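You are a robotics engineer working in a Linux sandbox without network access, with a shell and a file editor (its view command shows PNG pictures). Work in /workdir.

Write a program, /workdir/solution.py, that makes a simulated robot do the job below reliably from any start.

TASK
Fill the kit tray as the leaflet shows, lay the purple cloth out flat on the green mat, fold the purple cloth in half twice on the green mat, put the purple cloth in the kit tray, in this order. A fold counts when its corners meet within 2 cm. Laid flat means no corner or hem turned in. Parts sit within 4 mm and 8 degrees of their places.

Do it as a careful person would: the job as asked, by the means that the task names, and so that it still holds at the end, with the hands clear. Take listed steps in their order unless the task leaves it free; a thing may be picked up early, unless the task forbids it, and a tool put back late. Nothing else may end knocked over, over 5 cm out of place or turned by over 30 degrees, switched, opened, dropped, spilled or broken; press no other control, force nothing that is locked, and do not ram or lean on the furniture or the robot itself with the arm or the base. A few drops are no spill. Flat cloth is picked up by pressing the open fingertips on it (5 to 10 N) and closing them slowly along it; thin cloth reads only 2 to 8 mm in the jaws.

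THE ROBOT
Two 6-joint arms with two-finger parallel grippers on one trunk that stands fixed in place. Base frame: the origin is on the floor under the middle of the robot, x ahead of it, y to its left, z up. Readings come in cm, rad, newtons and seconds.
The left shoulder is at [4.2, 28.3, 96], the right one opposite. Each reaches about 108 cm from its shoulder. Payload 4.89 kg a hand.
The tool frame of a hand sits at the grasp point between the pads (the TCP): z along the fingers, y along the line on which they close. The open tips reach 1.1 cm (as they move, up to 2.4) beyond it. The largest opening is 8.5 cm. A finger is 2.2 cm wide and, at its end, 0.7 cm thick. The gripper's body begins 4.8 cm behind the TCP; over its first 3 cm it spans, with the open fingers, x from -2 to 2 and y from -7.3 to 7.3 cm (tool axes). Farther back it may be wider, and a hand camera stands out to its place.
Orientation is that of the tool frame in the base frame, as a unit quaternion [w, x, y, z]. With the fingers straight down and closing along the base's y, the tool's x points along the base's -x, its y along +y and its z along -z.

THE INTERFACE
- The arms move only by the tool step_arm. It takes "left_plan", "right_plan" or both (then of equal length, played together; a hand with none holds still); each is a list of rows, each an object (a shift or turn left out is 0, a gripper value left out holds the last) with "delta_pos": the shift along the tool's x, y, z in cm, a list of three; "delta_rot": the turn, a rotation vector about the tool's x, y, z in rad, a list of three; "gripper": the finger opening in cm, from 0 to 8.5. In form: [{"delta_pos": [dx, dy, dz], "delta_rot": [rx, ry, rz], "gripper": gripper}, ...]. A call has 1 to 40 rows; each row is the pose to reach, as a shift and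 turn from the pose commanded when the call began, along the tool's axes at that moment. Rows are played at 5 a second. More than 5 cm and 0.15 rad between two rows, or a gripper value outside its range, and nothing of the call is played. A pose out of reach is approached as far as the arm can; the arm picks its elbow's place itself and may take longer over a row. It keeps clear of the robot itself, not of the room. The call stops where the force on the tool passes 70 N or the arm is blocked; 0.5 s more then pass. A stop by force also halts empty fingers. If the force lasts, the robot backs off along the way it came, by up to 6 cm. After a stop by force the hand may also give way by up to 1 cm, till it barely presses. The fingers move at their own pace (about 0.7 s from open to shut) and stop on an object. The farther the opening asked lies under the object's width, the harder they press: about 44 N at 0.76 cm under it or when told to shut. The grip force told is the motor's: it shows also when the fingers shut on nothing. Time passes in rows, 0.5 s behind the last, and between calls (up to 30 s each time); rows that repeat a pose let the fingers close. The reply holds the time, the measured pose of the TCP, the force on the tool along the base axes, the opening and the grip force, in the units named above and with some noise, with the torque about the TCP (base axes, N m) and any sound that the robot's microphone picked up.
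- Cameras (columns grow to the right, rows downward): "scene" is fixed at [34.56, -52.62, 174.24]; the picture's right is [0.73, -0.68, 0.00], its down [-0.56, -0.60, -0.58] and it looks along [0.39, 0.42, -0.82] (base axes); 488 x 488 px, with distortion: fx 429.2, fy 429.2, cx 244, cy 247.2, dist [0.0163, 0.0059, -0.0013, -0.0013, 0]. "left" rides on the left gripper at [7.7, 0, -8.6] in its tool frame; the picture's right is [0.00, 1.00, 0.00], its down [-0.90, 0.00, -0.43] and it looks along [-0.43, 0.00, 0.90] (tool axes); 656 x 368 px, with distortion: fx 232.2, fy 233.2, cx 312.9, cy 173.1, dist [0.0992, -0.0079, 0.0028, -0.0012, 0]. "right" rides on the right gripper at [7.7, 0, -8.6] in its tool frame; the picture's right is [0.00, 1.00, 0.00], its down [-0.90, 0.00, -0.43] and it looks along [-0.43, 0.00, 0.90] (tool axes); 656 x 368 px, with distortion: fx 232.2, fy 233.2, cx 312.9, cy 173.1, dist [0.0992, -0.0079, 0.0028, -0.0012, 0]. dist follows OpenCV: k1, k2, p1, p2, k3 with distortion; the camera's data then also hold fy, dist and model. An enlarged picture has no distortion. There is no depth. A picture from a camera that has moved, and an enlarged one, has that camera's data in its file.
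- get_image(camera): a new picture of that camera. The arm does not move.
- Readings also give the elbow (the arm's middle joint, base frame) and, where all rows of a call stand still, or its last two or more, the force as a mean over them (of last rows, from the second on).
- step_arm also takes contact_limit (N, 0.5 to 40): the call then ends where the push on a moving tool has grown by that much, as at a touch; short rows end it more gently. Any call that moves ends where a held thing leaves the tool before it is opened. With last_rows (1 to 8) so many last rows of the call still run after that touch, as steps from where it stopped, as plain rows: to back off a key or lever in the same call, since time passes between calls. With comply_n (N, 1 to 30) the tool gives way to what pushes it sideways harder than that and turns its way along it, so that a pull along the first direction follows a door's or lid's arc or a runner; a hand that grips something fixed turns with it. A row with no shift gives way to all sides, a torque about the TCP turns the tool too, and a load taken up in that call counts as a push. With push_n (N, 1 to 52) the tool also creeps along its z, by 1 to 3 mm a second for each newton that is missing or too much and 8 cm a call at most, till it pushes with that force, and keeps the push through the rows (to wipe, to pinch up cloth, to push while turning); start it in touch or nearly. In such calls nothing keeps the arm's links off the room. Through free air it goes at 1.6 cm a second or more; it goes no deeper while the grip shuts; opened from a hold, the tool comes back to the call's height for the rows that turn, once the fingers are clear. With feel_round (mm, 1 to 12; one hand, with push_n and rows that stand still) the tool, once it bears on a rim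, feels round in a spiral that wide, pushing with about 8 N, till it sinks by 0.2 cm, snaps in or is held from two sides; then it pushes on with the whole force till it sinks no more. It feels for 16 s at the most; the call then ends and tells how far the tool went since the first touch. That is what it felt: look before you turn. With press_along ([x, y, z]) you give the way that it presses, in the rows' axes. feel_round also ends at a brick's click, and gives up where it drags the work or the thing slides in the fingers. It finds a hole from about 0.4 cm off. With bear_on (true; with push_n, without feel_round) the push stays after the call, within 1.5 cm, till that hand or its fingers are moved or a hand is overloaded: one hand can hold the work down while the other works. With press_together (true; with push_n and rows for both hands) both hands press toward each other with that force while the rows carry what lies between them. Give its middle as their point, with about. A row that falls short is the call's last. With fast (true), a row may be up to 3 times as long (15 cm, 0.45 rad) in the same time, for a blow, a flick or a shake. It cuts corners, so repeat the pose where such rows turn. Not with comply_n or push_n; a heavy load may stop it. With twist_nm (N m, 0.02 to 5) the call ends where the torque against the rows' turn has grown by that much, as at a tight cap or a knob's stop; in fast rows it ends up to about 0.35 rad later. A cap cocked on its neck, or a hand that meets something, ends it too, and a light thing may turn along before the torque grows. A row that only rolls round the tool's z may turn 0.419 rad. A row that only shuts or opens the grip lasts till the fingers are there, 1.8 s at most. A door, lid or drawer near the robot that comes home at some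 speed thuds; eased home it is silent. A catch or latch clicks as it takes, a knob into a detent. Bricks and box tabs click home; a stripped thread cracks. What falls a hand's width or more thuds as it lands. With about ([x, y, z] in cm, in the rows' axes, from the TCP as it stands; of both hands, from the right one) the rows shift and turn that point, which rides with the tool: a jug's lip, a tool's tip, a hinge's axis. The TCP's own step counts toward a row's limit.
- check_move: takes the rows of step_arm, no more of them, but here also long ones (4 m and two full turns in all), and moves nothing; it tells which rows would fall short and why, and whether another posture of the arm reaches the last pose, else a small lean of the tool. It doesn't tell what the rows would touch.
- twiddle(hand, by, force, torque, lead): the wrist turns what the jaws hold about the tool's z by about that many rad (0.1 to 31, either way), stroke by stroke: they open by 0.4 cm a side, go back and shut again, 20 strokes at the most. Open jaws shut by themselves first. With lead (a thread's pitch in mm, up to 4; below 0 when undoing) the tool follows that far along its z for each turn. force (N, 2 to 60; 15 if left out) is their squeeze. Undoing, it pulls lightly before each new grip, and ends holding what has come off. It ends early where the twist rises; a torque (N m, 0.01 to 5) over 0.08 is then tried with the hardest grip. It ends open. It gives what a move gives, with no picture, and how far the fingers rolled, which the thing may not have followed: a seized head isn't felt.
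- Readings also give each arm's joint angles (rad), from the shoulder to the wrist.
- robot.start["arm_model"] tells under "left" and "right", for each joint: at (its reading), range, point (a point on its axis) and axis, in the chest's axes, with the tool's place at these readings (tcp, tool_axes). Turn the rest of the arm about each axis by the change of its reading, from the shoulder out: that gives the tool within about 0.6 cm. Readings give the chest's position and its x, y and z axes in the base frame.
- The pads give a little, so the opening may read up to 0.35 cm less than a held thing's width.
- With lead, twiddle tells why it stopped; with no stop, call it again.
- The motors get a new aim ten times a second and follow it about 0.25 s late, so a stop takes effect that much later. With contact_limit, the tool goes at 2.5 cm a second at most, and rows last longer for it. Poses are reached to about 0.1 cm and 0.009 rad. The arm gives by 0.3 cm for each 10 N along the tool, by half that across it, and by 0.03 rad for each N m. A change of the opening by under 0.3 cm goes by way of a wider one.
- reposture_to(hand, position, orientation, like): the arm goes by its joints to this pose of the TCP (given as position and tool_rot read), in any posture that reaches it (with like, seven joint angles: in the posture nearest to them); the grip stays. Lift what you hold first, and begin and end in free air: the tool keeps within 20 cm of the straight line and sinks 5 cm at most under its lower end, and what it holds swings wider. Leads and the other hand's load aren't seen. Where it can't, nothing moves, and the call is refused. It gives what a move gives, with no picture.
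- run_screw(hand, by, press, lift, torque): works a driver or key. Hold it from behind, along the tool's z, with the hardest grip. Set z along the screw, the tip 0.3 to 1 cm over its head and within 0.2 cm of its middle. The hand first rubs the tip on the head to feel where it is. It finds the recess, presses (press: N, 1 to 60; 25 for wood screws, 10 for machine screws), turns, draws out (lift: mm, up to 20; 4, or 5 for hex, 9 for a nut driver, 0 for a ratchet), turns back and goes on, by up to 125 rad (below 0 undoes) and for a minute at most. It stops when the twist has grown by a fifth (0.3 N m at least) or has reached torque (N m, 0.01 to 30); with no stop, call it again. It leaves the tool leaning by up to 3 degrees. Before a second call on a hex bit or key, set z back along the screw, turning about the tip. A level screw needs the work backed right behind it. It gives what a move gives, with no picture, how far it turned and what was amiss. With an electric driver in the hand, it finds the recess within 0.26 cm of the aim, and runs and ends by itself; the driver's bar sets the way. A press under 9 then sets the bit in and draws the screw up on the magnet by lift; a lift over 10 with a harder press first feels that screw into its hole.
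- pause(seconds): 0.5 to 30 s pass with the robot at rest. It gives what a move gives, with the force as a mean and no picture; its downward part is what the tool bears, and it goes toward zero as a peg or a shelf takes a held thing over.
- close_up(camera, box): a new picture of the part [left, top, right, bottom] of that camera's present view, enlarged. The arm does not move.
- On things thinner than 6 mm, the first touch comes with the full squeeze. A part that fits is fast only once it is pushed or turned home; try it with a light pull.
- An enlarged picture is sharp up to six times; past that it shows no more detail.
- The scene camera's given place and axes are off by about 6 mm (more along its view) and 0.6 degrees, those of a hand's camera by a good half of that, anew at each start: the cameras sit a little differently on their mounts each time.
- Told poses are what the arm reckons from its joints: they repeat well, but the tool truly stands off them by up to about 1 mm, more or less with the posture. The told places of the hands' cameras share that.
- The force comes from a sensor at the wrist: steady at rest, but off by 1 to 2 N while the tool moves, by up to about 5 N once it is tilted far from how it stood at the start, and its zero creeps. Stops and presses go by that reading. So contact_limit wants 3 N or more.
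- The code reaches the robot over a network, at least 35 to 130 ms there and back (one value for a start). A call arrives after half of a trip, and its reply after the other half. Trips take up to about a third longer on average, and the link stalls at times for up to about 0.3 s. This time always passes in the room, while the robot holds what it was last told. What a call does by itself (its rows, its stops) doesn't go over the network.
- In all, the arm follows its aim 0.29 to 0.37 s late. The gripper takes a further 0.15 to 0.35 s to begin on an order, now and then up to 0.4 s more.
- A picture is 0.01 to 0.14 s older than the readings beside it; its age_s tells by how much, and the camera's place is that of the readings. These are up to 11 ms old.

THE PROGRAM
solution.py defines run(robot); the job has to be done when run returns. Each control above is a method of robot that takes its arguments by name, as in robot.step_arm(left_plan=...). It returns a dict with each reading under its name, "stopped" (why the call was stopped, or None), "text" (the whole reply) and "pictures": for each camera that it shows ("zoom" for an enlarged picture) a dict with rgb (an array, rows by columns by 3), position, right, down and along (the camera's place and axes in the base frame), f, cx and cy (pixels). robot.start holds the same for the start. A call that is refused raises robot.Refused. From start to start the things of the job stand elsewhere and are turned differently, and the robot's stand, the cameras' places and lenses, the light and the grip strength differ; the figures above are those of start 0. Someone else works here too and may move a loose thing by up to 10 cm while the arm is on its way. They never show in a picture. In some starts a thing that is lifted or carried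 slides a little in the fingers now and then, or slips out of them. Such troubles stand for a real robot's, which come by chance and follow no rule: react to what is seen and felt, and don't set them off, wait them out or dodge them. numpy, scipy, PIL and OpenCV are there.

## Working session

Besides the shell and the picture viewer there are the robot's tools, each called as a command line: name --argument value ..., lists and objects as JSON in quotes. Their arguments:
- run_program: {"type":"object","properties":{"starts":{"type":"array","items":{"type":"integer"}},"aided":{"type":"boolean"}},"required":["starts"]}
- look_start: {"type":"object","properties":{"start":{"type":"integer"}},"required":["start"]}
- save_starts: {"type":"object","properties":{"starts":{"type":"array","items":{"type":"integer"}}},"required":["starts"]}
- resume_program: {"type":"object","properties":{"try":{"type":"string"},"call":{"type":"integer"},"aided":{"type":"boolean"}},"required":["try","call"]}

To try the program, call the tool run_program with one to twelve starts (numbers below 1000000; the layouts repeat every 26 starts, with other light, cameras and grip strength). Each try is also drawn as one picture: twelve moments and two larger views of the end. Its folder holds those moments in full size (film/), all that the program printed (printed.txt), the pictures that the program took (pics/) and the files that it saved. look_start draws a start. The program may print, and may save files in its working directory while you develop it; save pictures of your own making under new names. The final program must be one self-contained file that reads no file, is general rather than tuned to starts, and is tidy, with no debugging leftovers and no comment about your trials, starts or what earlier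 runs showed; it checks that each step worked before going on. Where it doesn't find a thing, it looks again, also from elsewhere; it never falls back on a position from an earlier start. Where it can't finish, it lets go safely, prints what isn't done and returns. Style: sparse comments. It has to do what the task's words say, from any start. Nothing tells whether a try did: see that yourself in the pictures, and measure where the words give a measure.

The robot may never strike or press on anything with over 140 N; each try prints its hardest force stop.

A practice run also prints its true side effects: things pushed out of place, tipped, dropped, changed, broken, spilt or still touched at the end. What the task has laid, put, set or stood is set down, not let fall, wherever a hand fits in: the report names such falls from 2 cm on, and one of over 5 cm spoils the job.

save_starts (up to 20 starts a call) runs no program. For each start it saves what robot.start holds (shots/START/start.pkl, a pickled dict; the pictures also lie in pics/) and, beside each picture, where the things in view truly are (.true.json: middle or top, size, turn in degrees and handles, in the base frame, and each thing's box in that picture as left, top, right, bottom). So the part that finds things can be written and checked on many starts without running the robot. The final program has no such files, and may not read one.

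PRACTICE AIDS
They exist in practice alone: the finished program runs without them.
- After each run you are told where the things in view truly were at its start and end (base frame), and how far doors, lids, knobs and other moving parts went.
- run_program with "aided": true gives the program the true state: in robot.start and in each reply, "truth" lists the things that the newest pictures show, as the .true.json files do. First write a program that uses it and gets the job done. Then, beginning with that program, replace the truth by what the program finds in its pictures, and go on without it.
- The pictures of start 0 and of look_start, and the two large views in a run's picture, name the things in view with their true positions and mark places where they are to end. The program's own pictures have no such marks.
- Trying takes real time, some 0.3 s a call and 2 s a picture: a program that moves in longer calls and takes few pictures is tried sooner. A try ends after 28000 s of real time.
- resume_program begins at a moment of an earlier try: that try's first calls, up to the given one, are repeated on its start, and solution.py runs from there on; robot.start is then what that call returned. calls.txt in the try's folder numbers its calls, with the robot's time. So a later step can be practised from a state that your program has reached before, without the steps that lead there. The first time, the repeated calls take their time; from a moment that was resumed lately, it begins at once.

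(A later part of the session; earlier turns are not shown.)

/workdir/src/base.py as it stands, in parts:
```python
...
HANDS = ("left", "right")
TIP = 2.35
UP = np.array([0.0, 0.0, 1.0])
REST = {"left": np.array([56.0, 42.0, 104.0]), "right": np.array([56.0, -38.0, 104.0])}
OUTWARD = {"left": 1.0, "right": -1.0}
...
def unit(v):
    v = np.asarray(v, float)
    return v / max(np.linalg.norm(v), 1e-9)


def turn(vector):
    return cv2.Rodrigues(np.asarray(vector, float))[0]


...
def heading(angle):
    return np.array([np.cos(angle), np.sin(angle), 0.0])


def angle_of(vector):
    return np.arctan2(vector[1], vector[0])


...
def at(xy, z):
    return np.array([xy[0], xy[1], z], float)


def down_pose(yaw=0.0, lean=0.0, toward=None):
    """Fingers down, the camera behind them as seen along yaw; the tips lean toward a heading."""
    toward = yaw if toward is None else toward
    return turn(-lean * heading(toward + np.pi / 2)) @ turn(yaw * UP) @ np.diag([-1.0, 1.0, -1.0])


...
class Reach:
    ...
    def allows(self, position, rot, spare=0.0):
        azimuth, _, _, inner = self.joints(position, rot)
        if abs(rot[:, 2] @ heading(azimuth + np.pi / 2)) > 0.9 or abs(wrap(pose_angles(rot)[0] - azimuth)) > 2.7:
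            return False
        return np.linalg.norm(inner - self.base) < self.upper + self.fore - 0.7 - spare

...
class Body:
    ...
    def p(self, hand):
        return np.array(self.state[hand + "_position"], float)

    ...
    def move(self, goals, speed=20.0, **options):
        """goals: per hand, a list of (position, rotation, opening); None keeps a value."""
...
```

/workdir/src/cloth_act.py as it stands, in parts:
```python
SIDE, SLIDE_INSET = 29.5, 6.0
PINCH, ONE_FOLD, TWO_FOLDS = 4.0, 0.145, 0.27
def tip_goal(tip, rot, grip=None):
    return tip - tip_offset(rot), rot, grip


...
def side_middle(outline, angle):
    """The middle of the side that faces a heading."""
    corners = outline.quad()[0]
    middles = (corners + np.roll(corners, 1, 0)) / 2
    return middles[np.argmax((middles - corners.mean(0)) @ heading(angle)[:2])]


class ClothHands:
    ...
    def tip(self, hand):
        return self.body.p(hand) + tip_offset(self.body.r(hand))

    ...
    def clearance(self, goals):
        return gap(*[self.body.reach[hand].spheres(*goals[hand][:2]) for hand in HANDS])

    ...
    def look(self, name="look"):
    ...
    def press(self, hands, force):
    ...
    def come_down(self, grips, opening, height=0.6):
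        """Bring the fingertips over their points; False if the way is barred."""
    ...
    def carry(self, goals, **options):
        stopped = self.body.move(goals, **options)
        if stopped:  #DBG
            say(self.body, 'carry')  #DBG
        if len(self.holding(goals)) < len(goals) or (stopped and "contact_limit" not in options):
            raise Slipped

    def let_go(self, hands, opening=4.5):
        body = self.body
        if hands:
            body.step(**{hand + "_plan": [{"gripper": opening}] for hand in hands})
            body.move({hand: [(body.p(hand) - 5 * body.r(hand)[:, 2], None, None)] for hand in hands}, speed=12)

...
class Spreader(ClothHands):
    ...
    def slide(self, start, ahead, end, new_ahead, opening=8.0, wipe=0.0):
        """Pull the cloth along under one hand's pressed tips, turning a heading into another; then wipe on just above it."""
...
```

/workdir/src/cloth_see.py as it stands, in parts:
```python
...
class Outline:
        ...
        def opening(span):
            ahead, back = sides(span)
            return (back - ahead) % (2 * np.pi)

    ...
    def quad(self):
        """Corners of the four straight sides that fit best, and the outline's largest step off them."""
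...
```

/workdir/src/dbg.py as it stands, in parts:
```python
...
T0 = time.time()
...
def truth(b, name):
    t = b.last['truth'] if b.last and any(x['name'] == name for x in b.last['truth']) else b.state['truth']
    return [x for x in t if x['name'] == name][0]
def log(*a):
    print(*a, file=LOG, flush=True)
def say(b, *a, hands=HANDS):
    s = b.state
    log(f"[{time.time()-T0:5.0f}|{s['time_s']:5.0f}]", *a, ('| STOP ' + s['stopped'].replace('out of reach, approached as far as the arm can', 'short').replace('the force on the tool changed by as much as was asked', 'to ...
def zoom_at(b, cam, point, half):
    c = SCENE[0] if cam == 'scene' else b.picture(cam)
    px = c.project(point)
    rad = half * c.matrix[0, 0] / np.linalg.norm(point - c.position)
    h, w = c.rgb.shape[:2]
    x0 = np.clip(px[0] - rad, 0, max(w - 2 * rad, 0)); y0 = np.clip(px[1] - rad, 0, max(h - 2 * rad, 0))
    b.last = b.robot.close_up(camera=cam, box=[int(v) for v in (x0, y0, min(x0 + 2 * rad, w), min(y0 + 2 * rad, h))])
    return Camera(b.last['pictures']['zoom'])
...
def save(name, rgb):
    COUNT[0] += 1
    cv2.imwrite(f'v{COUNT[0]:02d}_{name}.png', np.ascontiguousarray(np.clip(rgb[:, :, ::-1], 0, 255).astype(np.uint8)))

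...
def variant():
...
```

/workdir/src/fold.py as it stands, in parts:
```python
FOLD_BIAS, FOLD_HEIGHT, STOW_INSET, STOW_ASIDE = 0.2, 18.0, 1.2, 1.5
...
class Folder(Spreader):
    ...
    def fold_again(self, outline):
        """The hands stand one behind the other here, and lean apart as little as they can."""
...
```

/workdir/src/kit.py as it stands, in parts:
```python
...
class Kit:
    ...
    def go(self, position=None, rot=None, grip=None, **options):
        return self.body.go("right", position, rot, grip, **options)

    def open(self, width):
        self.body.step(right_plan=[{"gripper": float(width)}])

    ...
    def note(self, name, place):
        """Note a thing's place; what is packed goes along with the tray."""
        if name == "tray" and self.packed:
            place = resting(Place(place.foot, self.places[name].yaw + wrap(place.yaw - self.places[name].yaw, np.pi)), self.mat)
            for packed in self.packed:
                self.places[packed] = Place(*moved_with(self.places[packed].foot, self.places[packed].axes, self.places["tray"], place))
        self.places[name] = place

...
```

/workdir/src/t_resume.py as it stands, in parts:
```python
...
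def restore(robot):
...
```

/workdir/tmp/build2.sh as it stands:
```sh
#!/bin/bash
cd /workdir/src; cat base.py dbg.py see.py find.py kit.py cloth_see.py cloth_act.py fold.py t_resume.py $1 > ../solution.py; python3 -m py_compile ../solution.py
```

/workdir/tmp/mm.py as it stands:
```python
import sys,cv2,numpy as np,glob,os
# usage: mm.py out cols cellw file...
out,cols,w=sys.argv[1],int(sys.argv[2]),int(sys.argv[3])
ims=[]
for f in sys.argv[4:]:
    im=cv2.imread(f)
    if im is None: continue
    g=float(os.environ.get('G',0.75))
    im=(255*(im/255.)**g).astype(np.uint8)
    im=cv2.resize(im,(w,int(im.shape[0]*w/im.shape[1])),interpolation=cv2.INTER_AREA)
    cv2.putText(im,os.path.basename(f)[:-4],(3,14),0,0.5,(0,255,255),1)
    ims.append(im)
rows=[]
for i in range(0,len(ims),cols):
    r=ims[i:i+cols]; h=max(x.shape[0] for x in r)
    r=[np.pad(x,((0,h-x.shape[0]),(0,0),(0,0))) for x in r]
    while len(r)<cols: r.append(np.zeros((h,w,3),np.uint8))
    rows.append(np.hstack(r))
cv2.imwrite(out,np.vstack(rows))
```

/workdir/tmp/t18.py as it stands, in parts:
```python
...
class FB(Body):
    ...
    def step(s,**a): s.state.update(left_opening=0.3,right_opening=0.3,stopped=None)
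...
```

resume_program --try "042_start23" --call 274 --aided true

```text
start 23: the program ran to its end; ended at 525 s after 20 calls; force stops 0; side effects: none; picture: runs/045_start23/film.png
truly, at the start (base frame, cm): kit tray middle [86.1, -3.1, 75.9], turned 150.0 degrees; foam block middle [78.4, -29.2, 76.1], turned -171.0 degrees; blue spray bottle middle [69.4, -47.8, 78.8], turned 34.0 degrees; green refill bottle middle [83.3, -53.3, 78.1], turned 23.0 degrees; yellow swab tube middle [101.0, -41.7, 77.6], turned 137.0 degrees; red lens brush middle [95.4, -33.9, 77.9], turned -68.0 degrees; purple cloth middle [80.2, 43.7, 76.1], its own corners [[70.9, 47.3, 74.1], [78.3, 43.6, 74.1], [77.0, 39.4, 77.4], [87.1, 55.4, 74.1]], 27% lying open; green mat top [81.5, 16.5, 74.2], turned -90.0 degrees; kit tray top [87.6, -0.5, 74.5], turned 150.0 degrees
truly, at the end (base frame, cm): kit tray middle [80.5, -39.6, 75.7], turned 150.0 degrees; foam block middle [75.0, -49.0, 76.5], turned 149.0 degrees; blue spray bottle middle [81.4, -52.9, 80.8], turned 8.0 degrees; green refill bottle middle [76.8, -50.1, 80.1], turned 1.0 degrees; yellow swab tube middle [72.3, -47.4, 79.6], turned 108.0 degrees; red lens brush middle [68.2, -45.0, 79.9], turned -105.0 degrees; purple cloth middle [72.0, 16.5, 74.5], its own corners [[64.2, 4.0, 74.4], [64.9, 29.5, 74.6], [65.0, 30.1, 74.3], [64.8, 3.0, 74.6]], 49% lying open; green mat top [81.5, 16.5, 74.2], turned -90.0 degrees; kit tray top [82.0, -37.0, 74.3], turned 150.0 degrees
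12 4.0 12 0.25 o 0.43 F 13.4 12.8 gathered [4.2 3.9] 33
12 4.0 12 0.25 o 0.2 F 11.4 11.9 gathered [0.7 0.3] 56
12 4.0 12 0.25 o 0.23 F 12.7 12.5 gathered [1.5 1. ] 99
```

```bash
cd /workdir && rm -rf tmp/var/* && cat > src/t_ply.py <<'E'

def corners(b):
    return np.array(truth(b, 'purple cloth')['own_corners'])

def gather(w, start, end, force=6):
    rows = int(3 * (start - end) + 0.5)
    w.press(['right'], force)
    w.body.step(right_plan=[{"gripper": end + (start - end) * max(1 - i / rows, 0), "delta_pos": [0.03 * (i % 2) * (i < rows), 0, 0]} for i in range(1, rows + 4)], push_n=force)

def trial(w, point, stages, lean=0.25):
    body = w.body
    rot = down_pose(0, lean)
    w.come_down({'right': (point, rot)}, stages[0][0])
    c0, out = corners(body), []
    for k, (start, end) in enumerate(stages):
        if k:
            w.come_down({'right': (point, rot)}, start) if 0 else body.move({'right': [tip_goal(at(point, w.level + 0.9), rot, g) for g in (None, None, start, start, start)]})
        gather(w, start, end)
        d = corners(body) - c0
        out.append((body.opening('right'), np.round([d[0, 1] - d[1, 1], d[3, 1] - d[2, 1]], 1).tolist()))
        save('p', zoom_at(body, 'right', at(point, w.level + 1), 6).rgb)
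    body.step(right_plan=[{"gripper": 2.0}])
    body.go('right', body.p('right') + 5 * UP, speed=20)
    print(point, stages, out, round(time.time() - T0))

def run(robot):
    w, folds = restore(robot)
    w.body.move({"left": [(REST["left"], down_pose(), None)], "right": [([62, -5, 95], down_pose(), 4)]}, speed=24)
    for y, stages in VARIANTS[variant()]:
        trial(w, np.array([67.7, y]), stages)
TWO = [(7.5, 6.3), (3.2, 0)]
VARIANTS = [[(17.1, [(4, 0)]), (25.7, TWO), (7.7, TWO)], [(17.1, TWO), (25.2, TWO), (8.2, TWO)], [(16.2, TWO), (24.7, TWO), (7.2, TWO)]]
E
tmp/build2.sh t_ply.py
```

```text
(no output)
```

resume_program --try "042_start23" --call 274 --aided true

```text
start 23: the program ran to its end; ended at 535 s after 40 calls; force stops 0; side effects: none; picture: runs/046_start23/film.png
truly, at the start (base frame, cm): kit tray middle [86.1, -3.1, 75.9], turned 150.0 degrees; foam block middle [78.4, -29.2, 76.1], turned -171.0 degrees; blue spray bottle middle [69.4, -47.8, 78.8], turned 34.0 degrees; green refill bottle middle [83.3, -53.3, 78.1], turned 23.0 degrees; yellow swab tube middle [101.0, -41.7, 77.6], turned 137.0 degrees; red lens brush middle [95.4, -33.9, 77.9], turned -68.0 degrees; purple cloth middle [80.2, 43.7, 76.1], its own corners [[70.9, 47.3, 74.1], [78.3, 43.6, 74.1], [77.0, 39.4, 77.4], [87.1, 55.4, 74.1]], 27% lying open; green mat top [81.5, 16.5, 74.2], turned -90.0 degrees; kit tray top [87.6, -0.5, 74.5], turned 150.0 degrees
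truly, at the end (base frame, cm): kit tray middle [80.5, -39.6, 75.7], turned 150.0 degrees; foam block middle [75.0, -49.0, 76.5], turned 149.0 degrees; blue spray bottle middle [81.4, -52.9, 80.8], turned 8.0 degrees; green refill bottle middle [76.8, -50.1, 80.1], turned 1.0 degrees; yellow swab tube middle [72.3, -47.4, 79.6], turned 108.0 degrees; red lens brush middle [68.2, -45.0, 79.9], turned -105.0 degrees; purple cloth middle [71.6, 16.6, 74.6], its own corners [[64.0, 4.6, 74.5], [64.0, 29.1, 75.4], [64.3, 29.2, 74.4], [64.2, 4.3, 74.4]], 46% lying open; green mat top [81.5, 16.5, 74.2], turned -90.0 degrees; kit tray top [82.0, -37.0, 74.3], turned 150.0 degrees
[67.7 17.1] [(4, 0)] [(0.27, [6.1, 4.4])] 43
[67.7 25.7] [(7.5, 6.3), (3.2, 0)] [(6.24, [0.0, 0.6]), (0.82, [1.8, 4.5])] 115
[67.7  7.7] [(7.5, 6.3), (3.2, 0)] [(6.24, [-0.8, 0.1]), (0.35, [0.2, 1.2])] 207
```

resume_program --try "042_start23" --call 274 --aided true

```text
start 23: the program ran to its end; ended at 550 s after 46 calls; force stops 0; side effects: none; picture: runs/047_start23/film.png
truly, at the start (base frame, cm): kit tray middle [86.1, -3.1, 75.9], turned 150.0 degrees; foam block middle [78.4, -29.2, 76.1], turned -171.0 degrees; blue spray bottle middle [69.4, -47.8, 78.8], turned 34.0 degrees; green refill bottle middle [83.3, -53.3, 78.1], turned 23.0 degrees; yellow swab tube middle [101.0, -41.7, 77.6], turned 137.0 degrees; red lens brush middle [95.4, -33.9, 77.9], turned -68.0 degrees; purple cloth middle [80.2, 43.7, 76.1], its own corners [[70.9, 47.3, 74.1], [78.3, 43.6, 74.1], [77.0, 39.4, 77.4], [87.1, 55.4, 74.1]], 27% lying open; green mat top [81.5, 16.5, 74.2], turned -90.0 degrees; kit tray top [87.6, -0.5, 74.5], turned 150.0 degrees
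truly, at the end (base frame, cm): kit tray middle [80.5, -39.6, 75.7], turned 150.0 degrees; foam block middle [75.0, -49.0, 76.5], turned 149.0 degrees; blue spray bottle middle [81.4, -52.9, 80.8], turned 8.0 degrees; green refill bottle middle [76.8, -50.1, 80.1], turned 1.0 degrees; yellow swab tube middle [72.3, -47.4, 79.6], turned 108.0 degrees; red lens brush middle [68.2, -45.0, 79.9], turned -105.0 degrees; purple cloth middle [71.3, 16.5, 74.8], its own corners [[64.0, 6.3, 74.8], [63.1, 27.7, 76.2], [64.7, 28.9, 76.0], [64.1, 4.9, 74.4]], 45% lying open; green mat top [81.5, 16.5, 74.2], turned -90.0 degrees; kit tray top [82.0, -37.0, 74.3], turned 150.0 degrees
[67.7 17.1] [(7.5, 6.3), (3.2, 0)] [(6.2, [1.3, 1.3]), (0.43, [9.9, 8.9])] 70
[67.7 25.2] [(7.5, 6.3), (3.2, 0)] [(6.32, [-0.9, -0.9]), (0.27, [-0.3, -0.5])] 156
[67.7  8.2] [(7.5, 6.3), (3.2, 0)] [(6.28, [0.4, 0.5]), (0.62, [2.0, 1.6])] 236
```

```bash
cd /workdir && G=0.6 python3 tmp/mm.py tmp/m.png 4 400 runs/046_start23/v*.png runs/047_start23/v*.png
```

```text
(no output)
```

View /workdir/tmp/m.png

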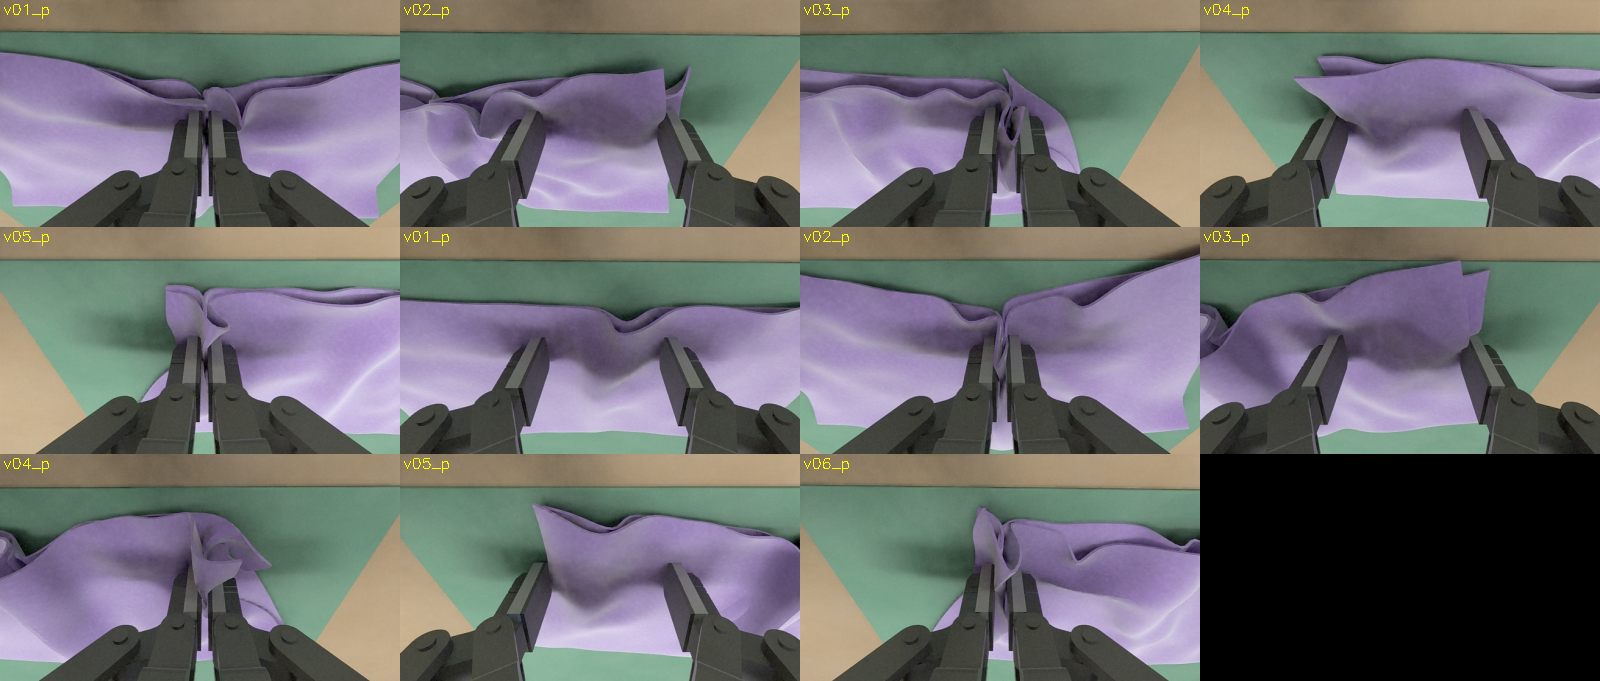

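```bash
cd /workdir && rm -rf tmp/var/* && cat > src/t_f2.py <<'E'

def spread_of(t):
    c = np.array(t['own_corners'])
    return round(float(np.linalg.norm(c[:, None, :2] - c[:, :2], axis=-1).max()), 1)

def run(robot):
    w, folds = restore(robot)
    globals().update(VARIANTS[variant()])
    outline = w.look()
    w.fold_again(outline)
    w.look(); w.note('end')
    print(spread_of(w.truth), round(time.time() - T0))
    for l in open('log.txt'):
        if 'pinched' in l or 'hanging' in l or 'look' in l: print(l.split('| STOP')[0].strip()[:230])
TWO_FOLDS = ONE_FOLD = 0.1
VARIANTS = [dict(PINCH=6.5), dict(PINCH=5.5), dict(PINCH=6.5, FOLD_BIAS=-0.1)]
E
tmp/build2.sh t_f2.py
```

```text
(no output)
```

resume_program --try "042_start23" --call 274 --aided true

```text
start 23: the program ran to its end; ended at 525 s after 24 calls; force stops 0; side effects: none; picture: runs/048_start23/film.png
truly, at the start (base frame, cm): kit tray middle [86.1, -3.1, 75.9], turned 150.0 degrees; foam block middle [78.4, -29.2, 76.1], turned -171.0 degrees; blue spray bottle middle [69.4, -47.8, 78.8], turned 34.0 degrees; green refill bottle middle [83.3, -53.3, 78.1], turned 23.0 degrees; yellow swab tube middle [101.0, -41.7, 77.6], turned 137.0 degrees; red lens brush middle [95.4, -33.9, 77.9], turned -68.0 degrees; purple cloth middle [80.2, 43.7, 76.1], its own corners [[70.9, 47.3, 74.1], [78.3, 43.6, 74.1], [77.0, 39.4, 77.4], [87.1, 55.4, 74.1]], 27% lying open; green mat top [81.5, 16.5, 74.2], turned -90.0 degrees; kit tray top [87.6, -0.5, 74.5], turned 150.0 degrees
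truly, at the end (base frame, cm): kit tray middle [80.5, -39.6, 75.7], turned 150.0 degrees; foam block middle [75.0, -49.0, 76.5], turned 149.0 degrees; blue spray bottle middle [81.4, -52.9, 80.8], turned 8.0 degrees; green refill bottle middle [76.8, -50.1, 80.1], turned 1.0 degrees; yellow swab tube middle [72.3, -47.4, 79.6], turned 108.0 degrees; red lens brush middle [68.2, -45.0, 79.9], turned -105.0 degrees; purple cloth middle [73.8, 8.4, 74.6], its own corners [[67.7, 0.8, 74.3], [66.7, 1.9, 74.4], [64.2, 4.0, 74.3], [67.1, 1.2, 74.3]], 27% lying open; green mat top [81.5, 16.5, 74.2], turned -90.0 degrees; kit tray top [82.0, -37.0, 74.3], turned 150.0 degrees
4.7 161
[    8|  480] look [[65.3, 1.9, 74.5], [65.7, 31.2, 74.3], [66.3, 31.8, 74.3], [65.4, 2.0, 74.4]] 0.5 75.5 area 448 off 0.33 sides [29.9, 14.99, 29.75, 14.98] flaws [0.22, 0.25, 0.32, 0.33]
[   80|  502] pinched [[-1.0, 17.0], [-1.0, 14.0]]  | l p[77.7, 16.8, 78.6] F[-1.0, -0.7, -0.9] o0.43 g6.9 | r p[68.0, 17.0, 78.6] F[0.4, -0.5, -0.7] o0.39 g8.8
[   97|  505] hanging 0.17 [[65.6, 16.3, 80.2], [65.6, 17.6, 80.8], [68.1, 17.8, 77.4], [65.9, 16.3, 80.2]]
[  161|  525] look [[67.7, 0.8, 74.3], [66.7, 1.9, 74.4], [64.2, 4.0, 74.3], [67.1, 1.2, 74.3]] 0.27 75.9 area 241 off 2.36 sides [16.37, 17.84, 14.44, 14.62] flaws [2.3, 0.12, 0.15, 0.07]
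```

resume_program --try "042_start23" --call 274 --aided true

```text
start 23: the program ran to its end; ended at 523 s after 24 calls; force stops 0; side effects: none; picture: runs/049_start23/film.png
truly, at the start (base frame, cm): kit tray middle [86.1, -3.1, 75.9], turned 150.0 degrees; foam block middle [78.4, -29.2, 76.1], turned -171.0 degrees; blue spray bottle middle [69.4, -47.8, 78.8], turned 34.0 degrees; green refill bottle middle [83.3, -53.3, 78.1], turned 23.0 degrees; yellow swab tube middle [101.0, -41.7, 77.6], turned 137.0 degrees; red lens brush middle [95.4, -33.9, 77.9], turned -68.0 degrees; purple cloth middle [80.2, 43.7, 76.1], its own corners [[70.9, 47.3, 74.1], [78.3, 43.6, 74.1], [77.0, 39.4, 77.4], [87.1, 55.4, 74.1]], 27% lying open; green mat top [81.5, 16.5, 74.2], turned -90.0 degrees; kit tray top [87.6, -0.5, 74.5], turned 150.0 degrees
truly, at the end (base frame, cm): kit tray middle [80.5, -39.6, 75.7], turned 150.0 degrees; foam block middle [75.0, -49.0, 76.5], turned 149.0 degrees; blue spray bottle middle [81.4, -52.9, 80.8], turned 8.0 degrees; green refill bottle middle [76.8, -50.1, 80.1], turned 1.0 degrees; yellow swab tube middle [72.3, -47.4, 79.6], turned 108.0 degrees; red lens brush middle [68.2, -45.0, 79.9], turned -105.0 degrees; purple cloth middle [73.5, 8.7, 74.7], its own corners [[66.9, 0.7, 74.3], [67.1, 2.7, 74.7], [65.3, 4.1, 74.6], [65.8, 1.4, 74.3]], 28% lying open; green mat top [81.5, 16.5, 74.2], turned -90.0 degrees; kit tray top [82.0, -37.0, 74.3], turned 150.0 degrees
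3.8 143
[    7|  480] look [[65.3, 1.9, 74.5], [65.7, 31.2, 74.3], [66.3, 31.8, 74.3], [65.4, 2.0, 74.4]] 0.5 75.5 area 447 off 0.35 sides [29.92, 14.93, 29.74, 15.0] flaws [0.18, 0.25, 0.34, 0.36]
[   59|  499] pinched [[-1.0, 17.0], [-1.0, 14.0]]  | l p[77.7, 16.8, 78.5] F[-0.7, -0.7, -0.5] o0.31 g43.2 | r p[68.0, 17.1, 78.7] F[0.4, -0.2, -0.4] o0.82 g38.3
[   74|  502] hanging -0.05 [[66.4, 15.8, 79.1], [67.7, 17.9, 80.5], [69.1, 18.4, 78.7], [66.3, 16.7, 78.5]]
[  143|  522] look [[66.9, 0.7, 74.3], [67.1, 2.7, 74.7], [65.3, 4.1, 74.6], [65.8, 1.4, 74.3]] 0.28 76.4 area 241 off 1.32 sides [17.65, 16.26, 14.06, 15.03] flaws [0.77, 0.17, 0.4, 1.37]
```

```bash
cd /workdir && G=0.6 python3 tmp/mm.py tmp/m.png 2 600 $(ls runs/048_start23/pics/*zoom.png | tail -1) $(ls runs/049_start23/pics/*zoom.png | tail -1)
```

```text
(no output)
```

View /workdir/tmp/m.png

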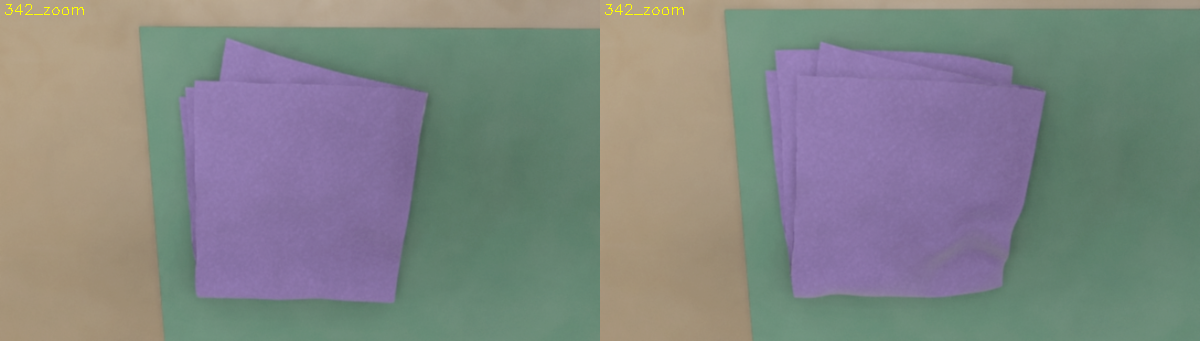

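```bash
cd /workdir && python3 - <<'E'
import pickle,glob
for d in sorted(glob.glob('runs/042*')):
    s=pickle.load(open(d+'/state.pkl','rb')); print(d, s[2].round(2), round(s[4],2))
E
rm -rf tmp/var/* && cat > src/t_f2.py <<'E'

OVERHANG, CLAMP_GAP, SPLAY = 3.4, 0.9, 0.2

def spread_of(t):
    c = np.array(t['own_corners'])
    return round(float(np.linalg.norm(c[:, None, :2] - c[:, :2], axis=-1).max()), 1)

def clamp_pose(hand, pitch=0.0):
    toward = -OUTWARD[hand] * SPLAY
    return turn(pitch * heading(np.pi / 2)) @ down_pose(toward - OUTWARD[hand] * np.pi / 2, np.pi / 2, toward)

def clamp_goal(hand, tip, pitch=0.0, grip=None):
    rot = clamp_pose(hand, pitch)
    return tip - TIP * rot[:, 2], rot, grip

def shot(w, name, point, half=22):
    save(name, zoom_at(w.body, 'scene', point, half).rgb)

def clamp(w, points):
    body = w.body
    body.move({hand: [clamp_goal(hand, at(point + [-x, OUTWARD[hand] * y], w.level + z), pitch, 7.5) for x, y, z, pitch in ((6, 6, 22, 0.8), (7, 1, 6, 0), (5, 0, -0.6, 0))] for hand, point in points.items()}, speed=20)
    say(body, 'before clamp')
    body.move({hand: [clamp_goal(hand, at(point, w.level - 0.6))] for hand, point in points.items()}, speed=4, contact_limit=4)
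    say(body, 'at clamp')
    shot(w, 'open', w.tip('right'))
    body.move({hand: [clamp_goal(hand, at(point, w.level + z), 0, grip) for z, grip in ((-0.6, 6), (-0.5, 4.5), (-0.3, 3), (-0.1, 1.5), (0, 0))] for hand, point in points.items()})
    body.step(**{hand + "_plan": [{"gripper": 0.0}] for hand in points})
    say(body, 'clamped', truth(body, 'purple cloth')['own_corners'])

def fold_over(w, outline):
    body = w.body
    far, near = side_middle(outline, 0), side_middle(outline, np.pi)
    way = unit(far - near)
    corners = outline.quad()[0]
    ends = sorted(corners[np.argsort(corners[:, 0])[2:]], key=lambda corner: -corner[1])
    ends = {hand: end + 2.0 * unit(far - end) for hand, end in zip(HANDS, ends)}
    free = {hand: (end[0] - w.edge + CLAMP_GAP) / way[0] for hand, end in ends.items()}
    starts = {hand: ends[hand] - free[hand] * way for hand in HANDS}
    stops = {hand: ends[hand] - (SIDE - free[hand]) * way for hand in HANDS}
    last = next(pitch for pitch in np.arange(2.2, 0.8, -0.05) if all(body.reach[hand].allows(*clamp_goal(hand, at(stops[hand], w.level + z), pitch)[:2], 0.5) for hand in HANDS for z in (0, 5)))
    log('free', free, 'last', last, 'clear', w.clearance({hand: clamp_goal(hand, at(starts[hand], w.level)) for hand in HANDS}), w.clearance({hand: clamp_goal(hand, at(stops[hand], w.level), last) for hand in HANDS}))
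    clamp(w, starts)
    height = 0.42 * np.linalg.norm(stops['left'] - starts['left'])
    arc_ = lambda angles: {hand: [clamp_goal(hand, at(starts[hand] + (stops[hand] - starts[hand]) * (1 - np.cos(angle)) / 2, w.level + 0.9 + height * np.sin(angle)), min(1.1 * angle, last)) for angle in angles] for hand in HANDS}
    w.carry(arc_(np.linspace(0, np.pi, 13)[:7]), speed=8)
    shot(w, 'top', w.tip('right'))
    w.carry(arc_(np.linspace(0, np.pi, 13)[7:]), speed=8)
    say(body, 'over', truth(body, 'purple cloth')['own_corners'])
    shot(w, 'over', w.tip('right'))
    w.let_go(HANDS, 2.5)

def run(robot):
    w, folds = restore(robot)
    body = w.body
    outline = w.look()
    lane = np.clip(0, w.mat[1] - 8, w.mat[1] + 8)
    way = angle_of(side_middle(outline, 0) - side_middle(outline, np.pi))
    w.slide(outline.quad()[0].mean(0), way, np.array([w.edge + 18, lane]), np.pi / 2)
    outline = w.look(); w.note('turned')
    near = side_middle(outline, np.pi)
    way = angle_of(near - side_middle(outline, 0))
    w.slide(near - 5.5 * heading(way)[:2], way, np.array([w.edge + 5.5 - OVERHANG, lane]), np.pi)
    outline = w.look(); w.note('overhang')
    try:
        fold_over(w, outline)
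    except Slipped:
        print('slipped')
    w.look(); w.note('end')
    print(spread_of(w.truth), round(time.time() - T0))
    print(open('log.txt').read())
E
tmp/build2.sh t_f2.py
```

```text
runs/042_start0 [81.61 11.42 74.02] 61.11
runs/042_start10 [81.63 11.58 74.1 ] 61.13
runs/042_start12 [86.58 11.57 73.82] 65.83
runs/042_start14 [81.58 -3.57 74.07] 61.08
runs/042_start17 [81.6   6.45 74.06] 61.1
runs/042_start20 [81.45  1.56 73.96] 60.95
runs/042_start23 [81.56 16.53 73.98] 61.06
runs/042_start24 [86.52 16.5  73.99] 65.77
runs/042_start25 [86.68 11.47 74.2 ] 65.93
runs/042_start5 [81.51 11.4  73.92] 61.01
runs/042_start7 [81.44 11.58 73.95] 60.94
runs/042_start8 [86.53 -3.44 74.02] 65.78
```

resume_program --try "042_start23" --call 274 --aided true

```text
start 23: the program ran to its end; ended at 538 s after 38 calls; force stops 0; side effects: none; picture: runs/050_start23/film.png
truly, at the start (base frame, cm): kit tray middle [86.1, -3.1, 75.9], turned 150.0 degrees; foam block middle [78.4, -29.2, 76.1], turned -171.0 degrees; blue spray bottle middle [69.4, -47.8, 78.8], turned 34.0 degrees; green refill bottle middle [83.3, -53.3, 78.1], turned 23.0 degrees; yellow swab tube middle [101.0, -41.7, 77.6], turned 137.0 degrees; red lens brush middle [95.4, -33.9, 77.9], turned -68.0 degrees; purple cloth middle [80.2, 43.7, 76.1], its own corners [[70.9, 47.3, 74.1], [78.3, 43.6, 74.1], [77.0, 39.4, 77.4], [87.1, 55.4, 74.1]], 27% lying open; green mat top [81.5, 16.5, 74.2], turned -90.0 degrees; kit tray top [87.6, -0.5, 74.5], turned 150.0 degrees
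truly, at the end (base frame, cm): kit tray middle [80.5, -39.6, 75.7], turned 150.0 degrees; foam block middle [75.0, -49.0, 76.5], turned 149.0 degrees; blue spray bottle middle [81.4, -52.9, 80.8], turned 8.0 degrees; green refill bottle middle [76.8, -50.1, 80.1], turned 1.0 degrees; yellow swab tube middle [72.3, -47.4, 79.6], turned 108.0 degrees; red lens brush middle [68.2, -45.0, 79.9], turned -105.0 degrees; purple cloth middle [72.6, 8.2, 74.2], its own corners [[87.4, 1.3, 74.5], [59.3, 1.1, 71.8], [59.5, 1.5, 71.3], [87.2, 1.2, 74.4]], 50% lying open; green mat top [81.5, 16.5, 74.2], turned -90.0 degrees; kit tray top [82.0, -37.0, 74.3], turned 150.0 degrees
slipped
28.1 72
resumed 042_start23 478.0
[    5|  480] look [[65.3, 1.9, 74.5], [65.7, 31.2, 74.3], [66.3, 31.8, 74.3], [65.4, 2.0, 74.4]] 0.5 75.5 area 448 off 0.33 sides [29.91, 14.99, 29.74, 14.98] flaws [0.22, 0.26, 0.32, 0.33] 
[   20|  490] slid [ 6. -8.] 0  | l p[79.1, 8.5, 75.6] F[-0.8, 2.4, 7.7] o8.0 g2.9
[   27|  497] look [[93.3, 0.4, 74.5], [64.3, 1.8, 74.4], [63.8, 2.4, 74.3], [93.1, 0.3, 74.3]] 0.51 75.3 area 437 off 0.41 sides [14.9, 29.58, 14.75, 29.56] flaws [0.41, 0.19, 0.16, 0.14] 
[   43|  507] slid [-7. -0.] 0  | l p[63.4, 8.6, 75.6] F[3.5, 0.4, 8.5] o8.0 g3.0
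[   51|  512] look [[87.4, 1.3, 74.5], [59.3, 1.1, 71.8], [59.5, 1.5, 71.3], [87.2, 1.2, 74.4]] 0.5 74.9 area 416 off 0.71 sides [28.02, 14.91, 28.52, 14.6] flaws [0.18, 0.73, 0.16, 0.13] 
free {'left': np.float64(27.489881723431882), 'right': np.float64(27.39757613749721)} last 1.6500000000000021 clear 4.076003447675742 4.078471619203
[   55|  518] before clamp | STOP left hand short: row 27 (row 27: joint 4 at its end (1 is at the shoulder); short by 0.9 cm and 0.035 rad) | l p[51.5, 16.8, 85.5] F[1.2, -1.6, 0.1] o7.53 g0.1 | r p[51.4, 0.5, 84.6] F[-1.6, -0.4, 0.4] o7.53 g0.0
[   56|  520] at clamp | STOP left hand short: row 2 (row 2: joint 4 at its end (1 is at the shoulder); short by 0.8 cm and 0.017 rad) | l p[52.0, 16.6, 84.8] F[1.2, -1.5, 0.3] o7.53 g0.1 | r p[52.2, 0.8, 83.4] F[-1.4, -0.7, 0.8] o7.53 g0.1
[   59|  523] clamped [[87.4, 1.3, 74.5], [59.3, 1.1, 71.8], [59.5, 1.5, 71.3], [87.2, 1.2, 74.4]]  | l p[52.4, 16.4, 84.5] F[1.2, -1.6, 0.1] o0.0 g34.2 | r p[53.5, 1.2, 80.9] F[-1.6, -0.5, 0.0] o0.0 g32.6
[   60|  524] carry | STOP left hand short: row 1 (row 1: joint 4 at its end (1 is at the shoulder); short by 0.8 cm and 0.017 rad) | l p[52.9, 16.1, 83.9] F[1.7, -1.8, -0.6] o0.0 g33.9 | r p[54.1, 1.4, 80.1] F[-1.8, -0.4, 0.1] o0.0 g32.3
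[   72|  537] look [[87.4, 1.3, 74.5], [59.3, 1.1, 71.8], [59.5, 1.5, 71.3], [87.2, 1.2, 74.4]] 0.5 74.9 area 416 off 0.57 sides [14.83, 28.57, 14.65, 27.98] flaws [0.59, 0.15, 0.12, 0.28]
```

```bash
cd /workdir && G=0.7 python3 tmp/mm.py tmp/m.png 3 520 runs/050_start23/v*.png
```

```text
(no output)
```

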